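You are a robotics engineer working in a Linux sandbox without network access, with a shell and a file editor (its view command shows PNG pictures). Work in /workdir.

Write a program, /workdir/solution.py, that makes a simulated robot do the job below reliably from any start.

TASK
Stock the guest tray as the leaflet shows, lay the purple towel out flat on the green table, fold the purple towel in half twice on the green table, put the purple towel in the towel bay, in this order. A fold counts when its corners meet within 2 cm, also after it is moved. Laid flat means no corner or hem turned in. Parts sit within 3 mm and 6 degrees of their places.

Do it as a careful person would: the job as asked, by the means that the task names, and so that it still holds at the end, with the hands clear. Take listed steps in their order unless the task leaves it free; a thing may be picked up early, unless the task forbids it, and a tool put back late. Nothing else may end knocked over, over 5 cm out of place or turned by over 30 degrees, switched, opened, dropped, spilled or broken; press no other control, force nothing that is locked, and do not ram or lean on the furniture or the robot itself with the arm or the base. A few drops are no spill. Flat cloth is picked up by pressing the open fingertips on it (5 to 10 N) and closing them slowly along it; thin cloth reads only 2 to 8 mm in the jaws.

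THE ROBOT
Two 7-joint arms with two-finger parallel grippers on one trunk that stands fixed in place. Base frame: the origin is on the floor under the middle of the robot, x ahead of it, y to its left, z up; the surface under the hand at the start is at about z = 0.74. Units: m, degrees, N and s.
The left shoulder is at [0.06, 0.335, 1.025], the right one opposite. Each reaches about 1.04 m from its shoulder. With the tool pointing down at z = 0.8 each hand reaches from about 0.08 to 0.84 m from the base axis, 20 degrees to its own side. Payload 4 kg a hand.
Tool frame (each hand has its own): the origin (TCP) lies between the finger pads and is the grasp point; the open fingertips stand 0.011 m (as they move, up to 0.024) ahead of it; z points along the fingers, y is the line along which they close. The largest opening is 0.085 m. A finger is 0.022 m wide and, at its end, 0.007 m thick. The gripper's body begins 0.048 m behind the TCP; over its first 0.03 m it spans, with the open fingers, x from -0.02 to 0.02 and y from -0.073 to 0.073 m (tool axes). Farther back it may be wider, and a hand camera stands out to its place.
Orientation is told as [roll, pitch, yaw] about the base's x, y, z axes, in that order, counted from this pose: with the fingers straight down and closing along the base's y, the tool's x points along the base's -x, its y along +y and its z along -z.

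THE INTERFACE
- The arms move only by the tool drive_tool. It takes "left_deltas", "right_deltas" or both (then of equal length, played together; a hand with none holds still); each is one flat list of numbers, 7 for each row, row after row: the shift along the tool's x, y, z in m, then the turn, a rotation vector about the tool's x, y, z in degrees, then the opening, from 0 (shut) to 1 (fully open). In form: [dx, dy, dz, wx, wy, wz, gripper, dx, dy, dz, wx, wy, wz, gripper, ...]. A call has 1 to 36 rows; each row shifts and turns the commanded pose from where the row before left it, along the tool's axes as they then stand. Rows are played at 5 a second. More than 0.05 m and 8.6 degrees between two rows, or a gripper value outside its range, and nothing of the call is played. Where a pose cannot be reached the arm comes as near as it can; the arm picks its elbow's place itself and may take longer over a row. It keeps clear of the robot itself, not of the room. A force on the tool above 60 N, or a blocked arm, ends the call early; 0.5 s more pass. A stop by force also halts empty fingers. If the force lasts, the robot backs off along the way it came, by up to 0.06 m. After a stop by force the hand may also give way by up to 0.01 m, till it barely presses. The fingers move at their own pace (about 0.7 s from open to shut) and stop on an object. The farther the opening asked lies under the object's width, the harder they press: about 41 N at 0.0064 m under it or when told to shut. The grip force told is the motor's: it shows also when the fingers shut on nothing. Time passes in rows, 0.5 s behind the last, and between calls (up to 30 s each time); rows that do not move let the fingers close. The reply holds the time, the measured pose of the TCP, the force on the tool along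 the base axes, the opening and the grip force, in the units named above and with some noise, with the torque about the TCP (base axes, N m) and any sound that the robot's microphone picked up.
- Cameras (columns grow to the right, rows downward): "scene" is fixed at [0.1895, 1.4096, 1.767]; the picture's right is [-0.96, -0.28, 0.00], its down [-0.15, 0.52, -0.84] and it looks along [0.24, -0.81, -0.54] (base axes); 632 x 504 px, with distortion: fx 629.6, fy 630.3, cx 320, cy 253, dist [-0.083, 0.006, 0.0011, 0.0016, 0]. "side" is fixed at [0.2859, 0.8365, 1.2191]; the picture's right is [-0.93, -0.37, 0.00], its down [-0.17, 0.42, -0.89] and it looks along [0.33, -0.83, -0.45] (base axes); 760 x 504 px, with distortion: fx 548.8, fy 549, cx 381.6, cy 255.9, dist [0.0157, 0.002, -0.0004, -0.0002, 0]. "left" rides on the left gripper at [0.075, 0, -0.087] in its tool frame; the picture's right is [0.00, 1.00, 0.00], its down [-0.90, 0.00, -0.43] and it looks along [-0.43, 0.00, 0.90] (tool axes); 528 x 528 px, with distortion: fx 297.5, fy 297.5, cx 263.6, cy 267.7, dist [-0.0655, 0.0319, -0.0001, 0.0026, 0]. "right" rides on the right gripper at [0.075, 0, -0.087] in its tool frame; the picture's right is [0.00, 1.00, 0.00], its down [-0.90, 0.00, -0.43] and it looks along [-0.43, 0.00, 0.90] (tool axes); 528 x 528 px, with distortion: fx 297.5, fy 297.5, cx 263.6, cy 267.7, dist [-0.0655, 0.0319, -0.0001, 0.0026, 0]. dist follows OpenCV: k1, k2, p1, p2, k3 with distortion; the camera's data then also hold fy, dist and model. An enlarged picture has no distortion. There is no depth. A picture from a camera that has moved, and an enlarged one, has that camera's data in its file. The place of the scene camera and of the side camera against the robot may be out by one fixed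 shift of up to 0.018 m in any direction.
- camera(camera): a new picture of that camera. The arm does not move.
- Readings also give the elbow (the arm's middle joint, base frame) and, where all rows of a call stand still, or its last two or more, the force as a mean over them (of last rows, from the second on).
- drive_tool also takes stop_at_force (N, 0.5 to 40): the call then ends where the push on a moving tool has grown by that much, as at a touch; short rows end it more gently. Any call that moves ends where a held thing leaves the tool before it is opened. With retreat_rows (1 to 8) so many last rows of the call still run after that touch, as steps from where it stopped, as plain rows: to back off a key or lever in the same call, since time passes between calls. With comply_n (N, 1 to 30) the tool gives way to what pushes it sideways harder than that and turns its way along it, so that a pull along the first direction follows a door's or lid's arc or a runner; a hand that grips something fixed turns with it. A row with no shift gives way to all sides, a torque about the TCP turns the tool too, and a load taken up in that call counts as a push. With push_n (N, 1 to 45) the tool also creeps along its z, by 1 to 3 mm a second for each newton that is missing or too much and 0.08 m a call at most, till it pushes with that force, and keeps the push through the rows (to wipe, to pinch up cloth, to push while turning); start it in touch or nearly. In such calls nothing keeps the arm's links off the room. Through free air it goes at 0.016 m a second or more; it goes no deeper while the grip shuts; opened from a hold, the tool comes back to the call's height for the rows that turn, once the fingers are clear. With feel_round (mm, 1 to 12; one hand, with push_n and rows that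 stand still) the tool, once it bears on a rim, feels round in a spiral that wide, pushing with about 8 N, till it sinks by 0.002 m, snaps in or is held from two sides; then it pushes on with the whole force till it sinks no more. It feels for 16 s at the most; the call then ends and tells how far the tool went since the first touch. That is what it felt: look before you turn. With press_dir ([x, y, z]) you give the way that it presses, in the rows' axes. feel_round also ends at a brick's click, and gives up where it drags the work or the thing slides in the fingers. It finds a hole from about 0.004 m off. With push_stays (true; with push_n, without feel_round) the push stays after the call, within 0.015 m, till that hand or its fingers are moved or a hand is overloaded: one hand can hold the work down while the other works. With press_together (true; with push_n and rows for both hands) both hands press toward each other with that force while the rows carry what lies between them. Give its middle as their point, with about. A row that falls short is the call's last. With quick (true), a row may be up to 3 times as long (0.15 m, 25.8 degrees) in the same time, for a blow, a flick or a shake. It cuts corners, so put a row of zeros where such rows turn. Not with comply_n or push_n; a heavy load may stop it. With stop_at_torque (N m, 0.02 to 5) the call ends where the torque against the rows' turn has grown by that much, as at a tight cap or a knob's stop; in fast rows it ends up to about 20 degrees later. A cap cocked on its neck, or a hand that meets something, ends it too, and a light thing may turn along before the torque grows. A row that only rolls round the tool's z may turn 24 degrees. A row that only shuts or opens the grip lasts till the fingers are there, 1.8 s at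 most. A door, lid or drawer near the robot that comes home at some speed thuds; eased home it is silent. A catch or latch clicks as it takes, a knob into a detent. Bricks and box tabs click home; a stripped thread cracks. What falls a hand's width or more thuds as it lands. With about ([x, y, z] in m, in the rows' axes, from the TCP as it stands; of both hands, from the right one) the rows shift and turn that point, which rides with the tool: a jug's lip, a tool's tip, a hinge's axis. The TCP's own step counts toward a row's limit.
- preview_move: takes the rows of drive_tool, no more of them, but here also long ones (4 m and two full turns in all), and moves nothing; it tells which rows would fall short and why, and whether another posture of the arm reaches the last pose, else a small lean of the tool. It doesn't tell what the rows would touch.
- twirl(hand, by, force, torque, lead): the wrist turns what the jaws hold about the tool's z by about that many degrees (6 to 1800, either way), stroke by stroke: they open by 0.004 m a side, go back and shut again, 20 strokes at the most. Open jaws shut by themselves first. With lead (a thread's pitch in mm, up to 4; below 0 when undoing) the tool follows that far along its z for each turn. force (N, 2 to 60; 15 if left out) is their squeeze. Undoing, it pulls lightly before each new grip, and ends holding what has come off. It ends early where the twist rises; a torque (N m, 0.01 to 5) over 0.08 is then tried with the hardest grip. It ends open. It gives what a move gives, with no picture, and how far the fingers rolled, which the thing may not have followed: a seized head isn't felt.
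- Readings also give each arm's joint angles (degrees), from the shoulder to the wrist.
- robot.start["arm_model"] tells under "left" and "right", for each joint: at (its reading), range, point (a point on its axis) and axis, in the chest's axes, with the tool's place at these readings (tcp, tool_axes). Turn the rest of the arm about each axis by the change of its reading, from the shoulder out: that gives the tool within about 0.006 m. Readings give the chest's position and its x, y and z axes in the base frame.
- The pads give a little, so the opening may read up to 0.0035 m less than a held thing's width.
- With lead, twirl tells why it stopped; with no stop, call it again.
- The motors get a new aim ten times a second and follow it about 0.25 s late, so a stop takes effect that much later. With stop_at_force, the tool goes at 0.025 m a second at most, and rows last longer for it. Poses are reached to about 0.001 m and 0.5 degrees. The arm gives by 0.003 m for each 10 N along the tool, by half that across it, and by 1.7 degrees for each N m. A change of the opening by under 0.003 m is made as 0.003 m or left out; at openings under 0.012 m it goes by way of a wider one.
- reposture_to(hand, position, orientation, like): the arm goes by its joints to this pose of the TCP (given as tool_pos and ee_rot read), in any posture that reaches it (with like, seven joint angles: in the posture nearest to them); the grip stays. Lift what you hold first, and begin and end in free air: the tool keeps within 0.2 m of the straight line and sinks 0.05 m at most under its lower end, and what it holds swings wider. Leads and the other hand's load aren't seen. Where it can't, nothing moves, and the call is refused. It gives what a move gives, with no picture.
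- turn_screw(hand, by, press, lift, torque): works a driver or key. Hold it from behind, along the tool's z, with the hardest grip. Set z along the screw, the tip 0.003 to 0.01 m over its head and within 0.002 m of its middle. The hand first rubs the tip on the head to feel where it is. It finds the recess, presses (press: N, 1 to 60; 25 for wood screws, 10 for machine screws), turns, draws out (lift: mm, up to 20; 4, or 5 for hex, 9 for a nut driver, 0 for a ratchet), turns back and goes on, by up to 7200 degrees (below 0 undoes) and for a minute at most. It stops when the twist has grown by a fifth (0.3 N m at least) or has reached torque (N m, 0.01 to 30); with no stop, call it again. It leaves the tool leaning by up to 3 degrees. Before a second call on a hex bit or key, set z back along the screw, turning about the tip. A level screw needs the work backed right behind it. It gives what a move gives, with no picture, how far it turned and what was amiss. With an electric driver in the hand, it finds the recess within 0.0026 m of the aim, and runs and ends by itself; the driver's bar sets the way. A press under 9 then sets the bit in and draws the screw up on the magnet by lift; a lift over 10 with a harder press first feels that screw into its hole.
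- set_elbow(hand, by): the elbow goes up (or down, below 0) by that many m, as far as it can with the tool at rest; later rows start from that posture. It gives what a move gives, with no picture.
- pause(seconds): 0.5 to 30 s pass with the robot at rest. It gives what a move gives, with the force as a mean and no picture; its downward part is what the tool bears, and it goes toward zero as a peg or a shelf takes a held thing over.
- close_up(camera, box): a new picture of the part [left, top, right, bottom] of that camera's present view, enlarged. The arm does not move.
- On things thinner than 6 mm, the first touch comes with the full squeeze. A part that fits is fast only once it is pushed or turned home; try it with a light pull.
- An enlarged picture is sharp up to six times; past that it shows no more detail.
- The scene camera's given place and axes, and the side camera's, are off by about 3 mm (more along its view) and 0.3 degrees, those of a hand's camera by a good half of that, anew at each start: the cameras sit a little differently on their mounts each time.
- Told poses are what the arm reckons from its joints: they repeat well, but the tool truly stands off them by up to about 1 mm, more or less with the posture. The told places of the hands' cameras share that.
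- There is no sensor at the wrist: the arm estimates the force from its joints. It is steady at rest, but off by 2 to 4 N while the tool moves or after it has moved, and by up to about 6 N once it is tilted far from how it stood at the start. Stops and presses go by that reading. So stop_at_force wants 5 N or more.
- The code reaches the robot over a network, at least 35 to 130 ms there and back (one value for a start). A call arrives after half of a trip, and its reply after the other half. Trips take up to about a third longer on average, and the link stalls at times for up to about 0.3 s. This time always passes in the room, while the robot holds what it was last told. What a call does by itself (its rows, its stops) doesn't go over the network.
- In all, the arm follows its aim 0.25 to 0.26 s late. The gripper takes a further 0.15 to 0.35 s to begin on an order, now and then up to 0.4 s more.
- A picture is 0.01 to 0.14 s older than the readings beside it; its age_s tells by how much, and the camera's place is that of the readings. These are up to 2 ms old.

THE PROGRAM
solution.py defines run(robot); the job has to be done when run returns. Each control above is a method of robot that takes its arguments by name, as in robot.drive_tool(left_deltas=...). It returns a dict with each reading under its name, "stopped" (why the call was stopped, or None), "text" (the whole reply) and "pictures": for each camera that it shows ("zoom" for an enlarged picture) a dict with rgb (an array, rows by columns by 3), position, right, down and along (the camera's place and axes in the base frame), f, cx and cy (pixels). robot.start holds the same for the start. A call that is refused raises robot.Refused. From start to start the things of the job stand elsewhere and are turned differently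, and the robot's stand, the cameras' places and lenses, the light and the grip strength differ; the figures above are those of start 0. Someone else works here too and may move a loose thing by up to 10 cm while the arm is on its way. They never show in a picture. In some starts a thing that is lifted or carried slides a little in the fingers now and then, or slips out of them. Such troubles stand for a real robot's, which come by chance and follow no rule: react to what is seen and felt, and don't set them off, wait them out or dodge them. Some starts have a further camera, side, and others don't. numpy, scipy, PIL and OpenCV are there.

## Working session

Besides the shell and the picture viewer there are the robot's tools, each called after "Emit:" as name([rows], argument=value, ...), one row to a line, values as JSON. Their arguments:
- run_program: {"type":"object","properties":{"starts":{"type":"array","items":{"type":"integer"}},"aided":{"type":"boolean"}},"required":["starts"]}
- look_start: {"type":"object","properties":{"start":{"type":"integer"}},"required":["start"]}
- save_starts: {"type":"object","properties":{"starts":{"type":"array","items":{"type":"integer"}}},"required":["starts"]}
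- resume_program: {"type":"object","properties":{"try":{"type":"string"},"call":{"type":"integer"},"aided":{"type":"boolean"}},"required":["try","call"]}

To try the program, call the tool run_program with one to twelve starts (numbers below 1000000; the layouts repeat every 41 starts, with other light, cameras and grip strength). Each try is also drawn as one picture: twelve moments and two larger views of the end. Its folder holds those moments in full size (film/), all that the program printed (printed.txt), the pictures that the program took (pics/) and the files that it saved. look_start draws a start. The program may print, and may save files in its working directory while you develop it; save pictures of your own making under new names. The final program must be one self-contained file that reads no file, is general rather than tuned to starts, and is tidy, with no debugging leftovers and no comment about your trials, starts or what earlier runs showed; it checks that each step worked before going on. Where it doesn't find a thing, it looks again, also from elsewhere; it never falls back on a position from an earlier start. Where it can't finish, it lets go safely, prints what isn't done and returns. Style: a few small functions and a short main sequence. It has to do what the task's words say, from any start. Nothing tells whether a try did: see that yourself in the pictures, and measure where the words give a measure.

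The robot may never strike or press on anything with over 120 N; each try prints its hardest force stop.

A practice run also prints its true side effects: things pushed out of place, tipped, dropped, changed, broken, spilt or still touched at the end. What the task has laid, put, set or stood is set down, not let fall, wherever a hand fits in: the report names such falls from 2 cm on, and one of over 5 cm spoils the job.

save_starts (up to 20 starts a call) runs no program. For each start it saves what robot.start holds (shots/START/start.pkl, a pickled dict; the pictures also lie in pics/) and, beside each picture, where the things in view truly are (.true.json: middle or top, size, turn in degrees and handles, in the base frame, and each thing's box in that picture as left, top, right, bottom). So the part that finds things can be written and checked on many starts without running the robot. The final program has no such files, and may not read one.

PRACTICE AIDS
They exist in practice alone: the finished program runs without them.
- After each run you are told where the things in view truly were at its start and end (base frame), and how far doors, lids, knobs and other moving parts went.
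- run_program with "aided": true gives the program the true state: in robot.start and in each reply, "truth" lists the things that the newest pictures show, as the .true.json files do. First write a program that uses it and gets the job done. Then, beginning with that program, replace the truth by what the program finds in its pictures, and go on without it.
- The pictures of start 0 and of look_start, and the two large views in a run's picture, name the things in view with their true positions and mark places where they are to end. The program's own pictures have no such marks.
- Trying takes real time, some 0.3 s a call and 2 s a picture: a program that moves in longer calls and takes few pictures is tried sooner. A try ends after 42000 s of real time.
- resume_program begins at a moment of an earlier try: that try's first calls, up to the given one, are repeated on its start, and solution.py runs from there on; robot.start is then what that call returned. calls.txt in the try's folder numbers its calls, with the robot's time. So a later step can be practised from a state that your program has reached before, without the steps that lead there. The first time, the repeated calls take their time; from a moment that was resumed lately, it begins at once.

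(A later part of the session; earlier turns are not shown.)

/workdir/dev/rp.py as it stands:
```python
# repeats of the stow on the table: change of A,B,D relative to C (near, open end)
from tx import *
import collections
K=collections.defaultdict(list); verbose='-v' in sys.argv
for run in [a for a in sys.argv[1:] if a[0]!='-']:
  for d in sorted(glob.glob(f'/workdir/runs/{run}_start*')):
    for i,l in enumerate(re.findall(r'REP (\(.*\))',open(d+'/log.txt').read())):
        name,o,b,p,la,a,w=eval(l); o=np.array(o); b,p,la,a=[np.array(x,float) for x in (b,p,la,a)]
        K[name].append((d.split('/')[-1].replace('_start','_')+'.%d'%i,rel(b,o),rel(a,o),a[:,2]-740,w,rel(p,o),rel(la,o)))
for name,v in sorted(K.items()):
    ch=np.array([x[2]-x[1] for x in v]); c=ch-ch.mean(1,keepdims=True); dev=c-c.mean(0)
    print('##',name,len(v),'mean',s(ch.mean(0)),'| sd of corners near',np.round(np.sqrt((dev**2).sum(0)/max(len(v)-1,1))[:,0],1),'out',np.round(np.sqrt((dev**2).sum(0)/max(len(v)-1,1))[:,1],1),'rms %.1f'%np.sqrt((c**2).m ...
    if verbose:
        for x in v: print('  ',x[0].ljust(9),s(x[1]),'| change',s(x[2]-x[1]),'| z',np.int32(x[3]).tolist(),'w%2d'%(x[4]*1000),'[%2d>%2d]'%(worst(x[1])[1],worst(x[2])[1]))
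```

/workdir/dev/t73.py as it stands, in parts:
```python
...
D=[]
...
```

```bash
cd /workdir/dev && cat m102.py | head -60; echo ----; cat m105.py; ls m*.py un.py; cat tx.py; python3 rp.py -v 069 | cut -c1-200
```

```text
import sys,numpy as np
sys.path.insert(0,'/workdir')
import solution as S
# tray(x,y,yaw), cup, lid, shampoo(yaw), wash(yaw), dish(yaw), soap(yaw), box(yaw), box(yaw), bay, towel middle, corners
R={1341:((461,-354,20),(357,-248),(357,-249),(452,-287,21),(509,-266,19),(384,-311,20),(384,-312,-160),(480,-197,-160),(424,-216,-160),(485,-420),(486,-437),[(447,-536,759),(445,-531,765),(442,-534,748),(445,-536,753)]),
1317:((642,-515,14),(549,-400),(549,-400),(638,-447,15),(698,-432,14),(569,-465,14),(569,-465,-166),(677,-360,-166),(618,-375,-166),(659,-582),(653,-582),[(610,-677,759),(609,-673,765),(613,-684,748),(612,-680,754)]),
1318:((563,-445,-89),(698,-382),(697,-381),(631,-458,-89),(630,-521,-89),(629,-387,-89),(629,-387,-89),(707,-515,-89),(706,-456,-89),(493,-446),(485,-447),[(419,-536,753),(424,-531,765),(421,-525,748),(431,-537,751)]),
1319:((641,-508,-83),(767,-430),(767,-431),(708,-514,-84),(716,-575,-84),(699,-442,97),(700,-443,-83),(791,-561,-83),(784,-502,-83),(572,-517),(568,-514),[(504,-601,759),(510,-602,765),(505,-600,748),(506,-601,754)]),
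1320:((615,-453,-64),(710,-338),(710,-339),(682,-436,-64),(709,-492,-61),(649,-372,-64),(648,-372,-64),(774,-455,-64),(748,-402,-64),(553,-484),(550,-483),[(509,-581,759),(510,-583,767),(509,-577,748),(513,-586,753)]),
1321:((661,-552,-48),(719,-415),(718,-416),(719,-518,-47),(761,-564,-48),(670,-464,132),(671,-465,-48),(773,-465,-48),(814,-510,132),(609,-599),(606,-603),[(611,-715,757),(607,-708,766),(605,-710,748),(600,-710,754)]),
1322:((731,-587,29),(613,-499),(612,-498),(712,-522,31),(766,-493,30),(649,-558,-151),(650,-559,-151),(673,-457,-151),(726,-428,-151),(765,-648),(761,-649),[(733,-753,758),(728,-754,764),(729,-748,748),(734,-753,752)]),
1323:((508,-523,-51),(573,-390),(574,-390),(568,-492,-51),(606,-540,-52),(522,-437,129),(522,-436,-51),(663,-489,129),(625,-443,129),(453,-567),(450,-561),[(341,-561,755),(347,-559,768),(347,-559,748),(348,-548,753)]),
1324:((674,-571,-46),(727,-432),(727,-433),(731,-535,-45),(773,-579,-43),(682,-483,134),(680,-483,-46),(785,-480,-46),(826,-524,134),(624,-619),(625,-625),[(626,-738,755),(620,-729,765),(613,-730,748),(614,-730,754)]),
1325:((686,-428,78),(542,-460),(542,-460),(625,-400,78),(638,-341,78),(610,-471,-102),(610,-471,-102),(550,-387,-102),(570,-330,-102),(755,-443),(754,-442),[(806,-530,759),(809,-539,766),(806,-534,748),(812,-530,753)]),
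1326:((658,-420,-7),(613,-279),(613,-279),(680,-355,-7),(742,-363,-8),(609,-347,173),(609,-348,-7),(746,-287,173),(686,-280,173),(649,-489),(648,-489),[(563,-559,755),(570,-556,766),(567,-555,748),(561,-549,753)]),
1327:((745,-578,39),(612,-513),(613,-513),(714,-518,39),(763,-479,39),(658,-564,39),(659,-564,-142),(665,-460,-141),(711,-423,-141),(788,-633),(792,-639),[(769,-747,757),(776,-740,766),(767,-744,748),(776,-746,753)])}
def check(R):
  for s,(t,cup,lid,sh,bw,dish,soap,b1,b2,bay,mid,q) in R.items():
    a=np.radians(t[2]); M=np.array([[np.cos(a),-np.sin(a)],[np.sin(a),np.cos(a)]])
    at=lambda p:np.array(t[:2])+M@p
    d=lambda p,seat:np.linalg.norm(np.array(p[:2])-at(seat))
    off=[d(cup,S.CUP_HOLE),d(lid,S.CUP_HOLE),d(sh,S.BOTTLE_HOLES[0]),d(bw,S.BOTTLE_HOLES[1]),d(dish,S.DISH_RECESS),d(soap,S.DISH_RECESS)]+[min(d(b,x) for x in S.BOX_SLOTS) for b in (b1,b2)]
    yaw=[abs((p[2]-t[2]+180)%360-180) for p in (sh,bw)]+[abs((p[2]-t[2]+90)%180-90) for p in (dish,soap,b1,b2)]
    q=np.array(q,float); D=np.linalg.norm(q[:,None,:2]-q[None,:,:2],axis=-1).max(); D3=np.linalg.norm(q[:,None]-q[None],axis=-1).max()
    print(s,'parts off',np.round(off,1),'max yaw',max(yaw),'| corners plan %.0f, 3-D %.0f'%(D,D3),'| towel from bay %.0f'%np.linalg.norm(np.subtract(mid,bay)),'corner in bay',abs((q[:,:2]-bay)@M).max().round())
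if __name__=='__main__': check(R)
----
from m102 import check
R={1369:((561,-307,77),(416,-337),(416,-336),(501,-279,78),(513,-218,77),(484,-348,-103),(484,-348,-103),(440,-205,-103),(425,-263,-103),(629,-323),(626,-332),[(533,-385,759),(527,-378,765),(533,-381,748),(531,-383,754)]),
1370:((616,-494,-85),(745,-422),(745,-423),(683,-503,-86),(688,-565,-85),(677,-431,-85),(679,-431,-86),(758,-494,-86),(763,-554,-86),(547,-500),(543,-503),[(470,-582,759),(471,-577,766),(475,-585,748),(467,-580,753)]),
1371:((662,-374,-19),(647,-226),(647,-227),(696,-316,-19),(755,-335,-19),(629,-292,162),(629,-293,-19),(719,-243,161),(776,-262,161),(640,-440),(632,-437),[(537,-480,759),(540,-478,766),(537,-483,748),(536,-491,753)]),
1372:((534,-403,-90),(669,-342),(668,-342),(600,-417,-89),(600,-479,-90),(600,-345,-90),(602,-346,-90),(675,-475,-90),(676,-416,-90),(464,-403),(461,-405),[(378,-472,759),(378,-466,765),(379,-471,748),(379,-475,753)]),
1373:((582,-529,-41),(623,-387),(623,-387),(635,-489,-41),(683,-529,-41),(582,-442,139),(581,-442,-41),(729,-468,139),(683,-429,-41),(536,-583),(534,-578),[(426,-591,757),(433,-590,769),(428,-580,748),(426,-592,751)]),
1374:((656,-427,-40),(695,-284),(696,-284),(708,-385,-42),(756,-426,-41),(655,-339,140),(655,-339,-41),(756,-326,-40),(802,-365,140),(610,-480),(603,-478),[(616,-588,759),(615,-580,766),(614,-582,748),(620,-589,753)]),
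1375:((551,-539,-63),(642,-423),(643,-423),(616,-522,-64),(645,-577,-63),(583,-457,-63),(584,-457,-63),(683,-485,-62),(711,-538,117),(489,-571),(488,-571),[(458,-676,757),(454,-672,765),(449,-668,748),(457,-674,752)]),
1376:((605,-348,-34),(629,-201),(629,-202),(653,-301,-33),(704,-334,-34),(593,-260,146),(593,-261,146),(694,-236,-34),(743,-269,146),(566,-406),(556,-411),[(446,-440,755),(458,-434,769),(455,-423,748),(448,-428,754)]),
1377:((671,-319,-96),(812,-273),(812,-272),(734,-341,-97),(728,-403,-98),(743,-268,-96),(743,-269,83),(810,-347,-96),(803,-407,-97),(601,-311),(601,-317),[(510,-377,759),(512,-375,767),(510,-375,748),(512,-376,754)]),
1378:((480,-554,-26),(483,-406),(483,-407),(522,-501,-25),(578,-528,-26),(457,-469,-26),(456,-470,-26),(553,-431,-26),(607,-458,-26),(450,-617),(443,-625),[(338,-650,757),(337,-651,764),(342,-655,748),(344,-662,753)]),
1379:((501,-534,-31),(519,-387),(519,-387),(548,-484,-32),(601,-518,-32),(486,-447,-31),(486,-448,149),(585,-419,-31),(637,-449,149),(465,-593),(461,-593),[(357,-604,758),(369,-610,773),(356,-623,748),(354,-619,753)]),
1380:((468,-390,-104),(614,-363),(614,-362),(529,-419,-104),(514,-480,-105),(547,-350,76),(547,-350,-104),(590,-494,-103),(604,-437,-104),(401,-374),(395,-373),[(304,-438,748),(302,-435,757),(306,-403,748),(305,-425,749)])}
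check(R)
m102.py
m105.py
mkexp.py
mkres.py
mkvar.py
mv.py
un.py
# towel experiments, one line a try. Offsets in mm (toward near edge, toward open end) from corner C
import sys,re,glob,numpy as np
def events(d):
    T=open(d+'/log.txt').read(); L=T.split('\n'); ev=[]
    for a,b in zip(L,L[1:]):
        m=re.search(r'\[(\d+) .*TOWEL (\w+)',a)
        if m and 'true' in b: ev.append((m.group(2),np.array(eval(re.search(r'true (\[\[.*\]\])',b).group(1)),float),a,int(m.group(1))))
    return T,ev
def rel(q,o,ref=None): return (q[:,:2]-(q[2,:2] if ref is None else ref))@np.array([[o[1],-o[0]],o]).T
def worst(q):
    D=np.linalg.norm(q[:,None]-q[None],axis=-1); return max(D[0,1],D[2,3],D[0,3],D[1,2]),D.max()
s=lambda q,k=(0,1,3):' '.join('%3d,%3d'%tuple(np.round(q[i])) for i in k)
def one(d):
    T,ev=events(d); r=dict(name=d.split('/')[-1].replace('_start','_'),var=(re.findall(r'VAR (.*)',T) or [''])[0].replace("'",'').replace(': ','=').replace('0.0','.0'),draws=sum(e[0]=='laid' for e in ev),trouble=len(re.findall('Trouble:',T)))
    m=re.findall(r'AIM (\[\[.*\]\]) (\w)\w* (\S+)',T); t=[i for i,e in enumerate(ev) if e[0]=='turned']
    if m and len(t)>1:
        p=np.array(eval(m[-1][0]),float)[:,:2]; o=(p[1]-p[0])/np.linalg.norm(p[1]-p[0]); i=t[-1]; c0=ev[i-2][1]
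        r.update(hand=m[-1][1]+m[-1][2],strip=np.vstack([rel(c0,o,c0[1,:2])[:1],rel(c0,o)[3:]]),w=re.findall(r"', ([0-9.]+)",ev[i-1][2])[0])
        mid=(p[2]+p[3]+o*45)/2; r['aim']=rel(np.array([c0[1,:2]-2*o*((c0[1,:2]-mid)@o)+(p[3]-p[2])-o*((p[3]-p[2])@o)]),o,c0[2,:2])[0]
        r['fold']=rel(ev[i+1][1],o); r['z']=ev[i+1][1][:,2]-740
    m=re.findall(r'outward \[(.*)\]',T); st=[e for e in ev if e[0]=='stowed']
    if m and st: r['bay']=rel(st[-1][1],np.array(list(map(float,m[-1].split())))[:2]); r['zb']=st[-1][1][:,2]-745
    return r
def load(runs): return [one(d) for run in runs for d in sorted(glob.glob(f'/workdir/runs/{run}_start*'))]
if __name__=='__main__':
    for r in load(sys.argv[1:]):
        print(r['name'].ljust(7),'d%d T%d'%(r['draws'],r['trouble']),end=' ')
        if 'fold' in r: print(r['hand'].ljust(3),'AB,DC',s(r['strip'],(0,1)),'| aim',s([r['aim']],(0,)),'| ABD',s(r['fold']),'zB%3d'%r['z'][1],'[%2d %2d]'%worst(r['fold']),end=' ')
        if 'bay' in r: print('| bay',s(r['bay']),'zB%3d'%r['zb'][1],'[%2d %2d]'%worst(r['bay']),end=' ')
        print(r['var'])
## c 4 mean  -6, -2  -6, -2  -8,  0 | sd of corners near [2.8 6.6 6.4 3.7] out [1.5 2.1 4.7 2.9] rms 4.3
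   069_0.3   -19, 12 -21, -2 -11,  2 | change -11,  6 -13,  7 -14,  9 | z [14, 32, 19, 12] w12 [22>34]
   069_14.0  -11,  9 -14,  8  -1,  2 | change   7, -4  13, -5  -3,  2 | z [18, 32, 10, 12] w10 [16> 6]
   069_2.2     4,  5  14, -5   6, -5 | change  -8, -2  -7, -3  -6, -4 | z [18, 26, 12, 17] w10 [14>14]
   069_32.1    0, 17  -2, 17   2, -2 | change -12, -8 -15, -7  -8, -7 | z [4, 21, 3, 9] w12 [19>21]
## l 7 mean  -9,  4 -10,  3  -5,  3 | sd of corners near [2.  2.9 5.8 4.2] out [1.6 2.1 3.9 2.1] rms 4.3
   069_0.0     3, 13  -1,  2   3,  3 | change  -9, -3 -13, -3  -6, -1 | z [16, 33, 3, 13] w13 [13>14]
   069_14.1   -4,  5  -1,  3  -4,  4 | change  -7,  7 -12,  4  -1,  4 | z [17, 30, 15, 13] w12 [ 6>16]
   069_2.3    -3,  2   7, -8   1, -9 | change   1,  0   2, -4   0, -1 | z [22, 28, 13, 19] w11 [15>18]
   069_21.1  -18, 21 -21, 14 -20, 16 | change -18,  2 -17,  1 -12,  2 | z [10, 21, 3, 8] w11 [27>42]
   069_32.2  -12,  9 -17, 11  -7, -8 | change  -7,  6 -10,  4   1,  2 | z [9, 26, 3, 10] w12 [21>30]
   069_38.0    5,  9  -1,  1   7, -5 | change -17, 13 -20, 13 -22, 15 | z [11, 23, 3, 8] w13 [14>25]
   069_5.1    -4,  4 -10, -1  -2,  3 | change  -3,  4  -1,  7   3,  3 | z [14, 21, 3, 8] w12 [10>13]
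## m 6 mean  -4,  1  -4,  0  -1,  0 | sd of corners near [1.9 2.8 3.2 3.5] out [0.9 3.2 3.4 1.7] rms 2.9
   069_0.2   -15, 11 -18, -1  -6,  4 | change  -4, -1  -3, -2  -6, -3 | z [11, 23, 3, 9] w11 [19>22]
   069_14.2  -12, 11 -13,  6  -5,  8 | change  -7,  0 -11,  1   0, -3 | z [16, 26, 13, 16] w13 [16>25]
   069_21.3  -43, 20 -46, 13 -36, 17 | change   1,  8  -1, 10  -2,  7 | z [6, 19, 5, 3] w11 [47>52]
   069_32.3  -19, 15 -26, 15  -6, -6 | change  -1, -3  -3, -6   6, -4 | z [14, 30, 3, 18] w14 [30>34]
   069_38.1  -13, 21 -22, 13 -16, 10 | change  -2,  4   2,  0   6,  2 | z [9, 25, 3, 8] w10 [25>29]
   069_5.0     7,  5   0,  5   5,  3 | change -11, -1 -10, -7  -7,  0 | z [14, 21, 3, 8] w13 [ 8>10]
## o 5 mean  -7,  8 -11,  8  -6,  5 | sd of corners near [2.4 4.  6.  2.3] out [1.7 3.5 4.  3.6] rms 4.8
   069_14.3  -20,  9 -25,  5  -6,  4 | change  -5,  4  -7,  2  -4,  2 | z [19, 31, 23, 23] w12 [25>33]
   069_2.1     6,  4  15, -6   9, -7 | change  -1,  1  -1,  0  -3,  2 | z [16, 26, 9, 15] w11 [15>14]
   069_21.0    5,  7   6,  2  -1,  4 | change -22, 15 -26, 13 -18, 13 | z [10, 22, 3, 6] w12 [ 8>27]
   069_38.3  -15, 28 -18, 17  -6, 12 | change  -3, 10  -5, 13  -4,  8 | z [5, 25, 3, 6] w11 [31>41]
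   069_5.2    -6,  9 -11,  6   2,  6 | change  -6,  9 -13, 12  -1, -2 | z [12, 21, 3, 8] w13 [13>30]
## s 6 mean  -2,  1  -1,  1   1,  0 | sd of corners near [1.3 1.8 3.2 1.6] out [1.8 1.8 3.7 1. ] rms 2.2
   069_0.1    -7,  9 -14, -3  -3,  2 | change  -7,  3  -4,  2  -2,  3 | z [12, 23, 3, 9] w13 [14>19]
   069_2.0     2, 10   8, -1   0, -3 | change   4, -7   6, -6   8, -5 | z [14, 18, 3, 8] w15 [13>15]
   069_21.2  -39, 18 -39, 10 -34, 14 | change  -4,  1  -7,  3  -2,  3 | z [9, 22, 3, 4] w11 [43>47]
   069_32.0   -1, 21  -5, 20   0,  2 | change   1, -4   3, -3   2, -4 | z [3, 18, 3, 8] w12 [21>19]
   069_38.2  -12, 27 -18, 15  -8, 14 | change  -2,  1   0,  2   2, -1 | z [6, 25, 3, 7] w11 [29>31]
   069_5.3   -16, 14 -28, 12  -1,  4 | change  -4,  8  -2, 10  -4,  5 | z [9, 19, 3, 4] w12 [30>37]
```

```bash
cd /workdir && ls runs | grep 105; ls runs/105_start1380* runs/105_start1380*/film; cat runs/105_start1380*/printed.txt; tail -30 runs/105_start1380*/calls.txt | cut -c1-200
```

```text
105_start1369
105_start1370
105_start1371
105_start1372
105_start1373
105_start1374
105_start1375
105_start1376
105_start1377
105_start1378
105_start1379
105_start1380
runs/105_start1380:
calls.txt
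film
film.png
pics
printed.txt
solution.py

runs/105_start1380/film:
00_0s.png
01_48s.png
02_79s.png
03_97s.png
04_130s.png
05_168s.png
06_214s.png
07_269s.png
08_343s.png
09_401s.png
10_500s.png
11_612s.png
287 546.9 s drive_tool
288 547.0 s camera
289 548.1 s drive_tool
290 551.9 s drive_tool
291 555.8 s drive_tool
292 559.8 s drive_tool
293 565.8 s drive_tool
294 565.8 s camera
295 569.2 s drive_tool
296 569.2 s camera
297 569.3 s camera
298 571.3 s drive_tool
299 571.3 s camera
300 571.4 s camera
301 574.8 s drive_tool
302 578.0 s drive_tool
303 578.0 s camera
304 579.2 s drive_tool
305 583.5 s drive_tool
306 586.4 s drive_tool
307 589.6 s drive_tool
308 593.5 s drive_tool
309 597.2 s drive_tool
310 603.6 s drive_tool
311 603.6 s camera
312 607.6 s drive_tool
313 607.6 s camera
314 608.4 s drive_tool
315 609.5 s drive_tool
316 611.9 s drive_tool
```

```bash
cd /workdir/dev && cat > bias.py <<'E'
import numpy as np, io, contextlib
import m102
with contextlib.redirect_stdout(io.StringIO()): import m105
rows=[]
for s,(t,*_,bay,mid,q) in {**m102.R,**m105.R}.items():
    q=np.array(q,float); d=q[:,:2].mean(0)-mid
    best=max(range(4),key=lambda k:(lambda o:d@(o+np.array([o[1],-o[0]])))(np.array([np.cos(np.radians(t[2]+90*k)),np.sin(np.radians(t[2]+90*k))])))
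    a=np.radians(t[2]+90*best); o=np.array([np.cos(a),np.sin(a)])
    r=(q[:,:2]-q[2,:2])@np.array([[o[1],-o[0]],o]).T
    P=np.linalg.norm(q[:,None,:2]-q[None,:,:2],axis=-1); D=np.linalg.norm(q[:,None]-q[None],axis=-1)
    pairs=[(0,1),(2,3),(0,3),(1,2)]
    print(s,'open %4d'%((t[2]+90*best+180)%360-180),' '.join('%3d,%3d'%tuple(np.round(r[i])) for i in (0,1,3)),'z',np.int32(q[:,2]-745),'plan %2.0f'%P.max(),'pairs3D',[int(round(D[p])) for p in pairs], 'pairs plan',[int(round(P[p])) for p in pairs])
    rows.append(r)
rows=np.array(rows); print(np.median(rows,0)); print(rows.std(0))
E
python3 bias.py; cat un.py | head -30; cat tw.py
```

```text
1341 open  -70  -4,  4  -4, -2  -2,  3 z [14 20  3  8] plan  5 pairs3D [8, 6, 6, 18] pairs plan [5, 4, 2, 4]
1317 open  -76   1, -8   1,-12   0, -4 z [14 20  3  9] plan 12 pairs3D [7, 7, 6, 21] pairs plan [4, 4, 4, 12]
1318 open  -89   2, 11  -3,  6 -10, 12 z [ 8 20  3  6] plan 16 pairs3D [14, 16, 12, 18] pairs plan [7, 16, 12, 7]
1319 open  -83   1,  1  -5,  3  -1,  1 z [14 20  3  9] plan  6 pairs3D [9, 6, 5, 18] pairs plan [6, 1, 2, 5]
1320 open  -64   2,  4   2,  6   0, 10 z [14 22  3  8] plan 10 pairs3D [8, 11, 9, 20] pairs plan [2, 10, 6, 6]
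1321 open  -48  -1,  8  -3,  0   4, -3 z [12 21  3  9] plan 12 pairs3D [12, 8, 12, 18] pairs plan [8, 5, 12, 3]
1322 open  -61  -1,  6   4,  5  -2,  7 z [13 19  3  7] plan  7 pairs3D [8, 8, 6, 17] pairs plan [5, 7, 1, 6]
1323 open -141   2,  6   0,  0   8, -8 z [10 23  3  8] plan 15 pairs3D [14, 12, 15, 20] pairs plan [6, 11, 15, 0]
1324 open  -46  -4, 15  -6,  4  -1,  1 z [10 20  3  9] plan 15 pairs3D [15, 6, 14, 18] pairs plan [11, 1, 14, 7]
1325 open  -12  -4, -1   4,  4  -5,  5 z [14 21  3  8] plan  9 pairs3D [12, 9, 8, 19] pairs plan [9, 7, 6, 6]
1326 open  -97   3,  4  -3,  1   7, -5 z [10 21  3  8] plan 11 pairs3D [13, 10, 10, 18] pairs plan [8, 8, 10, 3]
1327 open  -51   0,  4 -10,  3  -6,  7 z [12 21  3  8] plan 10 pairs3D [13, 10, 8, 21] pairs plan [10, 9, 7, 10]
1369 open -103  -1,  4   7, -2   1,  2 z [14 20  3  9] plan  9 pairs3D [11, 7, 6, 18] pairs plan [9, 3, 3, 7]
1370 open  -85   5, -3   3, -8   8, -6 z [14 21  3  8] plan  9 pairs3D [9, 11, 7, 20] pairs plan [5, 9, 4, 9]
1371 open -109   1, -3  -1, -6  -2,  8 z [14 21  3  8] plan 14 pairs3D [8, 9, 13, 19] pairs plan [4, 8, 11, 6]
1372 open  -90   1,  1   1, -5   0,  4 z [14 20  3  8] plan  9 pairs3D [8, 6, 7, 18] pairs plan [6, 4, 3, 5]
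1373 open -131  -6, 10 -10,  4  -6, 10 z [12 24  3  6] plan 12 pairs3D [14, 13, 6, 24] pairs plan [7, 12, 1, 11]
1374 open  -40   3,  5  -2, -1   2,  9 z [14 21  3  8] plan 10 pairs3D [11, 10, 7, 18] pairs plan [8, 9, 4, 2]
1375 open  -63  -4, 11  -3,  6  -4,  9 z [12 20  3  7] plan 12 pairs3D [10, 11, 5, 18] pairs plan [6, 10, 2, 6]
1376 open -124  -2, 19  -9,  7   3,  8 z [10 24  3  9] plan 19 pairs3D [19, 10, 12, 24] pairs plan [13, 9, 12, 11]
1377 open  -96   0,  2  -2,  0  -2,  1 z [14 22  3  9] plan  3 pairs3D [8, 6, 5, 19] pairs plan [3, 2, 2, 2]
1378 open -116   6, -3   6, -1  -5,  5 z [12 19  3  8] plan 13 pairs3D [7, 9, 14, 17] pairs plan [1, 7, 13, 6]
1379 open -121   9,-17  -4,-18   4, -2 z [13 28  3  8] plan 19 pairs3D [20, 7, 16, 31] pairs plan [13, 4, 15, 18]
1380 open -104  -7, 34  -4, 32  -4, 22 z [ 3 12  3  4] plan 35 pairs3D [10, 22, 13, 33] pairs plan [4, 22, 13, 32]
[[ 0.65518686  3.74632822]
 [-2.40697356  0.31346906]
 [ 0.          0.        ]
 [-0.7950083   4.51861942]]
[[3.6706732  9.51850163]
 [4.48937222 8.73936566]
 [0.         0.        ]
 [4.43590049 6.65933761]]
import numpy as np
R={1025:(20,[0.616,-0.471],[[0.572,-0.573,0.757],[0.577,-0.568,0.766],[0.579,-0.569,0.748],[0.582,-0.572,0.753]]),
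1067:(103,[0.706,-0.48],[[0.639,-0.562,0.759],[0.638,-0.556,0.765],[0.644,-0.564,0.748],[0.645,-0.574,0.753]]),
1109:(-97,[0.449,-0.487],[[0.368,-0.563,0.757],[0.373,-0.561,0.765],[0.372,-0.559,0.748],[0.375,-0.566,0.753]]),
1277:(-89,[0.492,-0.447],[[0.417,-0.525,0.759],[0.44,-0.526,0.771],[0.42,-0.529,0.748],[0.42,-0.53,0.754]]),
1116:(-48,[0.611,-0.603],[[0.601,-0.715,0.758],[0.586,-0.709,0.769],[0.6,-0.702,0.748],[0.602,-0.71,0.753]]),
1242:(-46,[0.616,-0.624],[[0.503,-0.622,0.757],[0.511,-0.622,0.767],[0.513,-0.615,0.748],[0.507,-0.621,0.752]]),
1039:(-7,[0.647,-0.492],[[0.562,-0.558,0.758],[0.566,-0.554,0.765],[0.563,-0.557,0.748],[0.565,-0.563,0.753]]),
1123:(77,[0.626,-0.323],[[0.532,-0.383,0.758],[0.535,-0.382,0.765],[0.544,-0.38,0.748],[0.537,-0.388,0.753]]),
1130:(-34,[0.561,-0.412],[[0.449,-0.427,0.756],[0.462,-0.405,0.768],[0.454,-0.414,0.748],[0.454,-0.413,0.754]]),
1256:(-32,[0.46,-0.594],[[0.353,-0.629,0.757],[0.36,-0.624,0.771],[0.362,-0.621,0.748],[0.354,-0.627,0.752]]),
1228:(89,[0.695,-0.367],[[0.618,-0.442,0.759],[0.618,-0.441,0.765],[0.621,-0.438,0.748],[0.619,-0.447,0.753]]),
1270:(105,[0.803,-0.425],[[0.744,-0.518,0.757],[0.74,-0.516,0.763],[0.748,-0.513,0.748],[0.756,-0.52,0.752]])}
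def show(R):
  for s,(yaw,m,q) in R.items():
    q=np.array(q)*1000; d=q[:,:2].mean(0)-np.array(m)*1000; a=np.degrees(np.arctan2(d[1],d[0]))+45
    a2=yaw+90*round((a-yaw)/90); o=np.array([np.cos(np.radians(a2)),np.sin(np.radians(a2))])
    r=(q[:,:2]-q[2,:2])@np.array([[o[1],-o[0]],o]).T; D=np.linalg.norm(r[:,None]-r[None],axis=-1)
    print(s,'ABD',' '.join('%3d,%3d'%tuple(np.round(r[i])) for i in (0,1,3)),'zB',int(q[1,2]-745),'[%2d %2d]'%(max(D[0,1],D[2,3],D[0,3],D[1,2]),D.max()),'out',a2,round(a-a2))
if __name__=='__main__': show(R)
import sys,glob,cv2,numpy as np
rows=[]
for r in sys.argv[1:]:
    fs=sorted(glob.glob(f'/workdir/runs/{r}/pics/*_right.png'))[-4:]
    out=[]
    for f in fs:
        c=cv2.imread(f)[:440]; cv2.putText(c,r[-4:]+' '+f[-13:-10],(5,430),0,0.8,(255,255,255),2); out.append(c)
    rows.append(np.hstack(out))
cv2.imwrite('/workdir/view/a.png',np.vstack(rows))
```

```bash
cd /workdir/dev && python3 tw.py 105_start1380 105_start1379 105_start1376; cat y 2>/dev/null; cat ../src/y_dev.py
```

```text
import time, pickle, traceback  #dev
DEV = {'n': 0, 't0': time.time(), 'scene': None, 'last': {}}  #dev
def show(T):  #dev
    return '%s yaw %.1f tilt %.1f' % (np.round(T[:3, 3] * 1000, 1), heading(T[:3, 0]), angle_between(T[:3, 2], Z))  #dev
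def note(*a):  #dev
    s = DEV['scene']  #dev
    if s: print('[%d %.0f %.0f]' % (DEV['n'], s.arms.latest['clock'], time.time() - DEV['t0']), *a, file=open('log.txt', 'a'), flush=True)  #dev
def watch(scene):  #dev
    DEV['rng'] = np.random.default_rng(int(abs(sum(scene.arms.latest['left_tool_pos'])) * 1e4)); DEV['scene'] = scene; call = scene.arms.call  #dev
    choose(scene)  #dev
    def spy(control, **k):  #dev
        DEV['n'] += 1; r = call(control, **k)  #dev
        if control == 'camera': DEV['shot'] = r['pictures'][k['camera']]  #dev
        for t in r.get('truth') or []:  #dev
            if 'centre' in t:  #dev
                old = DEV['last'].setdefault(t['name'], []); held = [h.load.name for h in scene.arms.hands if h.load]  #dev
                if old and min(distance(o, t['centre']) for o in old) > 0.01 and not held and DEV['n'] > 3 and 'towel' not in t['name']: note('TRUTH moved', t['name'], t['centre'], t.get('yaw'), t.get('tilt'))  #dev
                old.append(t['centre'])  #dev
                if 'lid' in t['name'] and t.get('tilt', 0) > 100: DEV['flipped'] = True  #dev
        DEV['truth'] = r.get('truth') or DEV.get('truth'); DEV['all'] = (DEV.get('all', []) + [(DEV['n'], r.get('truth'))] * (control == 'camera'))[-6:]  #dev
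        return r  #dev
    scene.arms.call = spy  #dev
def truly(scene, part, frame):  #dev
    m = place(frame, part.shape.middle); ts = [t for t in DEV.get('truth') or [] if 'centre' in t and 'size' in t and abs(t['size'][0] - part.shape.size[0]) < 0.0016 and abs(t['size'][2] - part.shape.size[2]) < 0.002]  #dev
    if not ts: return ''  #dev
    t = min(ts, key=lambda t: distance(m, t['centre'])); return 'TRUE err %s yaw %s tilt %s z %s' % (np.round((m - t['centre']) * 1000, 1), t['yaw'], t['tilt'], t['centre'][2])  #dev
def keep(view, name, items):  #dev
    s = DEV['scene']  #dev
    pickle.dump(dict(truth=DEV.get('truth'), widths={h.name: h.reading('width') for h in s.arms.hands}, rgb=np.uint8(np.clip(view.rgb * 200, 0, 255)), position=view.position, matrix=view.matrix, free=np.packbits(view.free), items=[([k for k, v in globals().items() if v is a][0], b) for a, b in items], held={h.name: h.held for h in s.arms.hands}, tools={h.name: h.measured() for h in s.arms.hands}), open('v%03d_%s.pkl' % (DEV['n'], name.replace(' ', '')), 'wb'))  #dev
def rel(F, E, axes):  #dev
    return '%s r%s' % (np.round((F[:3, 3] - E[:3, 3]) @ axes * 1000, 1), np.round(rotvec(F[:3, :3] @ E[:3, :3].T) @ axes, 1))  #dev
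def dump(scene):  #dev
    pickle.dump(dict(all=DEV.get('all'), latest={k: v for k, v in scene.arms.latest.items() if k != 'pictures'}, things=[(t.name, t.frame, t.lost, getattr(t, 'seated', None)) for t in [scene.tray, scene.board, scene.leaflet, *scene.parts]], holders=[t.frame for t in scene.holders], maps=[np.packbits(m > 0) for m in (scene.table, scene.bare, scene.towel)], mounts={h.name: m for h, m in scene.mounts.items()}, balances={h.name: m for h, m in scene.balances.items()}), open('s%03d.pkl' % DEV['n'], 'wb'))  #dev
def tnote(tag, what=None, views=None):  #dev
    s = DEV['scene']  #dev
    if not s: return  #dev
    if DEV['film'] and not views and (DEV['film'] is True or tag in DEV['film']):  #dev
        p = s.arms.robot.start['pictures']; cam = 'side' if 'side' in p else 'scene'; p = p[cam]  #dev
        low = min(s.arms.hands, key=lambda h: h.aim[2, 3]).aim[:3, 3]; c = np.array([p['right'], p['down'], p['along']]) @ (low - (0, 0, 0.04) - p['position'])  #dev
        u, v, h = p['f'] * c[0] / c[2] + p['cx'], p['f'] * c[1] / c[2] + p['cy'], p['f'] * 0.15 / c[2]; H, W = p['rgb'].shape[:2]  #dev
        with suppress(Trouble): cv2.imwrite('t%03d_%s.jpg' % (DEV['n'], tag.replace(' ', '')), cv2.resize(s.arms.call('close_up', camera=cam, box=[int(max(0, u - 1.3 * h)), int(max(0, v - h)), int(min(W, u + 1.3 * h)), int(min(H, v + h))])['pictures']['zoom']['rgb'][..., 2::-1], (416, 320), interpolation=cv2.INTER_AREA))  #dev
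    if not views and tag in DEV.get('own', ()):  #dev
        h = min(s.arms.hands, key=lambda h: h.aim[2, 3]); cv2.imwrite('t%03d_%s.jpg' % (DEV['n'], tag.replace(' ', '')), s.arms.call('camera', camera=h.name)['pictures'][h.name]['rgb'][:440, :, 2::-1])  #dev
    t = [t for t in DEV.get('truth') or [] if t['name'] == 'purple towel' and 'own_corners' in t]  #dev
    note('TOWEL', tag, *([np.int32(np.round(what.corners[:, :2] * 1000)).tolist(), np.int32(what.lengths * 1000), round(what.area, 4)] if views else [what or '']))  #dev
    if t: note('   true', np.int32(np.round(np.array(t[0]['own_corners']) * 1000)).tolist(), t[0]['lies_open'], t[0]['top_z'])  #dev
    if views: pickle.dump(dict(true=t and t[0]['own_corners'], towel=GRID[s.towel].mean(0), views=[(np.uint8(np.clip(v.rgb * 200, 0, 255)), v.position, v.matrix, np.packbits(v.free)) for v in views]), open('w%03d.pkl' % DEV['n'], 'wb'))  #dev
    if views:  #dev
        c = what.middle; g = c + np.arange(0.2, -0.2, -0.001)[:, None, None] * X + np.arange(0.2, -0.2, -0.001)[:, None] * Y + 0.01 * Z  #dev
        im = np.uint8(np.clip(overhead(views, [v.rgb * v.free[..., None] for v in views], g[..., None, :].repeat(1, 2)[:, :, 0]) if 0 else sum(sample(v.rgb * v.free[..., None], v.project(g)) for v in views) / np.maximum(sum(v.sees(g) * 1.0 for v in views), 1)[..., None], 0, 1) * 255).copy()  #dev
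        px = lambda q: (int(200 - (q[1] - c[1]) * 1000), int(200 - (q[0] - c[0]) * 1000))  #dev
        for q in what.corners: cv2.circle(im, px(q), 3, (255, 255, 0), 1)  #dev
        for q in (t[0]['own_corners'] if t else []): cv2.circle(im, px(q), 2, (255, 0, 0), -1)  #dev
        cv2.imwrite('t%03d_%s.jpg' % (DEV['n'], tag), im[..., ::-1])  #dev
def fault(part):  #dev
    if part.shape in (DISH, LID) and DEV['rng'].random() < DEV['faults'] and not DEV.get(part.name): DEV[part.name] = 1; note('INJECT fault', part.name); return True  #dev
def inject(arms, options):  #dev
    for hand in arms.hands:  #dev
        if DEV.get('fresh') and isinstance(hand.load, Part) and hand.rows:  #dev
            DEV['fresh'] = False; k = int(DEV['rng'].integers(5, 15)); n = DEV.setdefault('slips ' + hand.load.name, [0])  #dev
            if DEV.get('flip') and hand.load.shape is LID and n[0] < 4 and not DEV.get('flipped') and len(hand.rows) > k + 1 and DEV['rng'].random() < 0.7:  #dev
                n[0] += 1; k = int(DEV['rng'].integers(4, len(hand.rows) - 1)); g = hand.rows[k][6]; rows = hand.rows[:k] + [[0, 0, -0.02, 0, 0, 0, g]] * 2 + [[0, 0, 0, 0, 8.5, 0, g]] * 9 + [[0, 0, 0, 0, 0, 0, 0.9]] * 4 + [[0, 0, 0, 0, -8.5, 0, 0.9]] * 9; hand.opening = 0.9 * JAWS  #dev
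                for i in range(0, len(rows), 36): arms.call('drive_tool', **{hand.name + '_deltas': [float(v) for r in rows[i:i + 36] for v in r]})  #dev
                hand.resume(); note('INJECT flip', hand.name, 'row', k, show(hand.aim @ hand.held)); raise Trouble('injected slip')  #dev
            if DEV['rng'].random() < DEV['slips'] and len(hand.rows) > k + 1 and n[0] < 2:  #dev
                n[0] += 1; rows = hand.rows[:k] + [r[:6] + [min(1, r[6] + 0.15)] for r in hand.rows[k:k + 2]]; hand.opening = rows[-1][6] * JAWS  #dev
                arms.call('drive_tool', **{hand.name + '_deltas': [float(v) for r in rows for v in r]}); hand.resume()  #dev
                note('INJECT slip', hand.load.name, 'row', k, show(hand.aim @ hand.held)); raise Trouble('injected slip')  #dev
def mm(a): return np.int32(np.round(np.array(a) * 1000)).tolist()  #dev
def cnote(view, corner, axes, upper, lower):  #dev
    t = [t for t in DEV.get('truth') or [] if t['name'] == 'purple towel' and 'own_corners' in t]  #dev
    q = np.array(t[0]['own_corners']) if t else np.zeros((4, 3)); l = max(lower, key=lambda point: distance(point, upper))  #dev
    note('CORNERS', repr((mm((l - upper) @ axes.T), mm((upper - q[1]) @ axes.T), mm((q - corner) @ axes.T), mm(q[:, 2] - corner[2] + 0.014), round(corner[2], 3), round(angle_between(view.position - corner, Z)))))  #dev
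    pickle.dump(dict(true=q, corner=corner, axes=axes, views=[(np.uint8(np.clip(view.rgb * 200, 0, 255)), view.position, view.matrix, np.packbits(view.free))]), open('c%03d.pkl' % DEV['n'], 'wb'))  #dev
```

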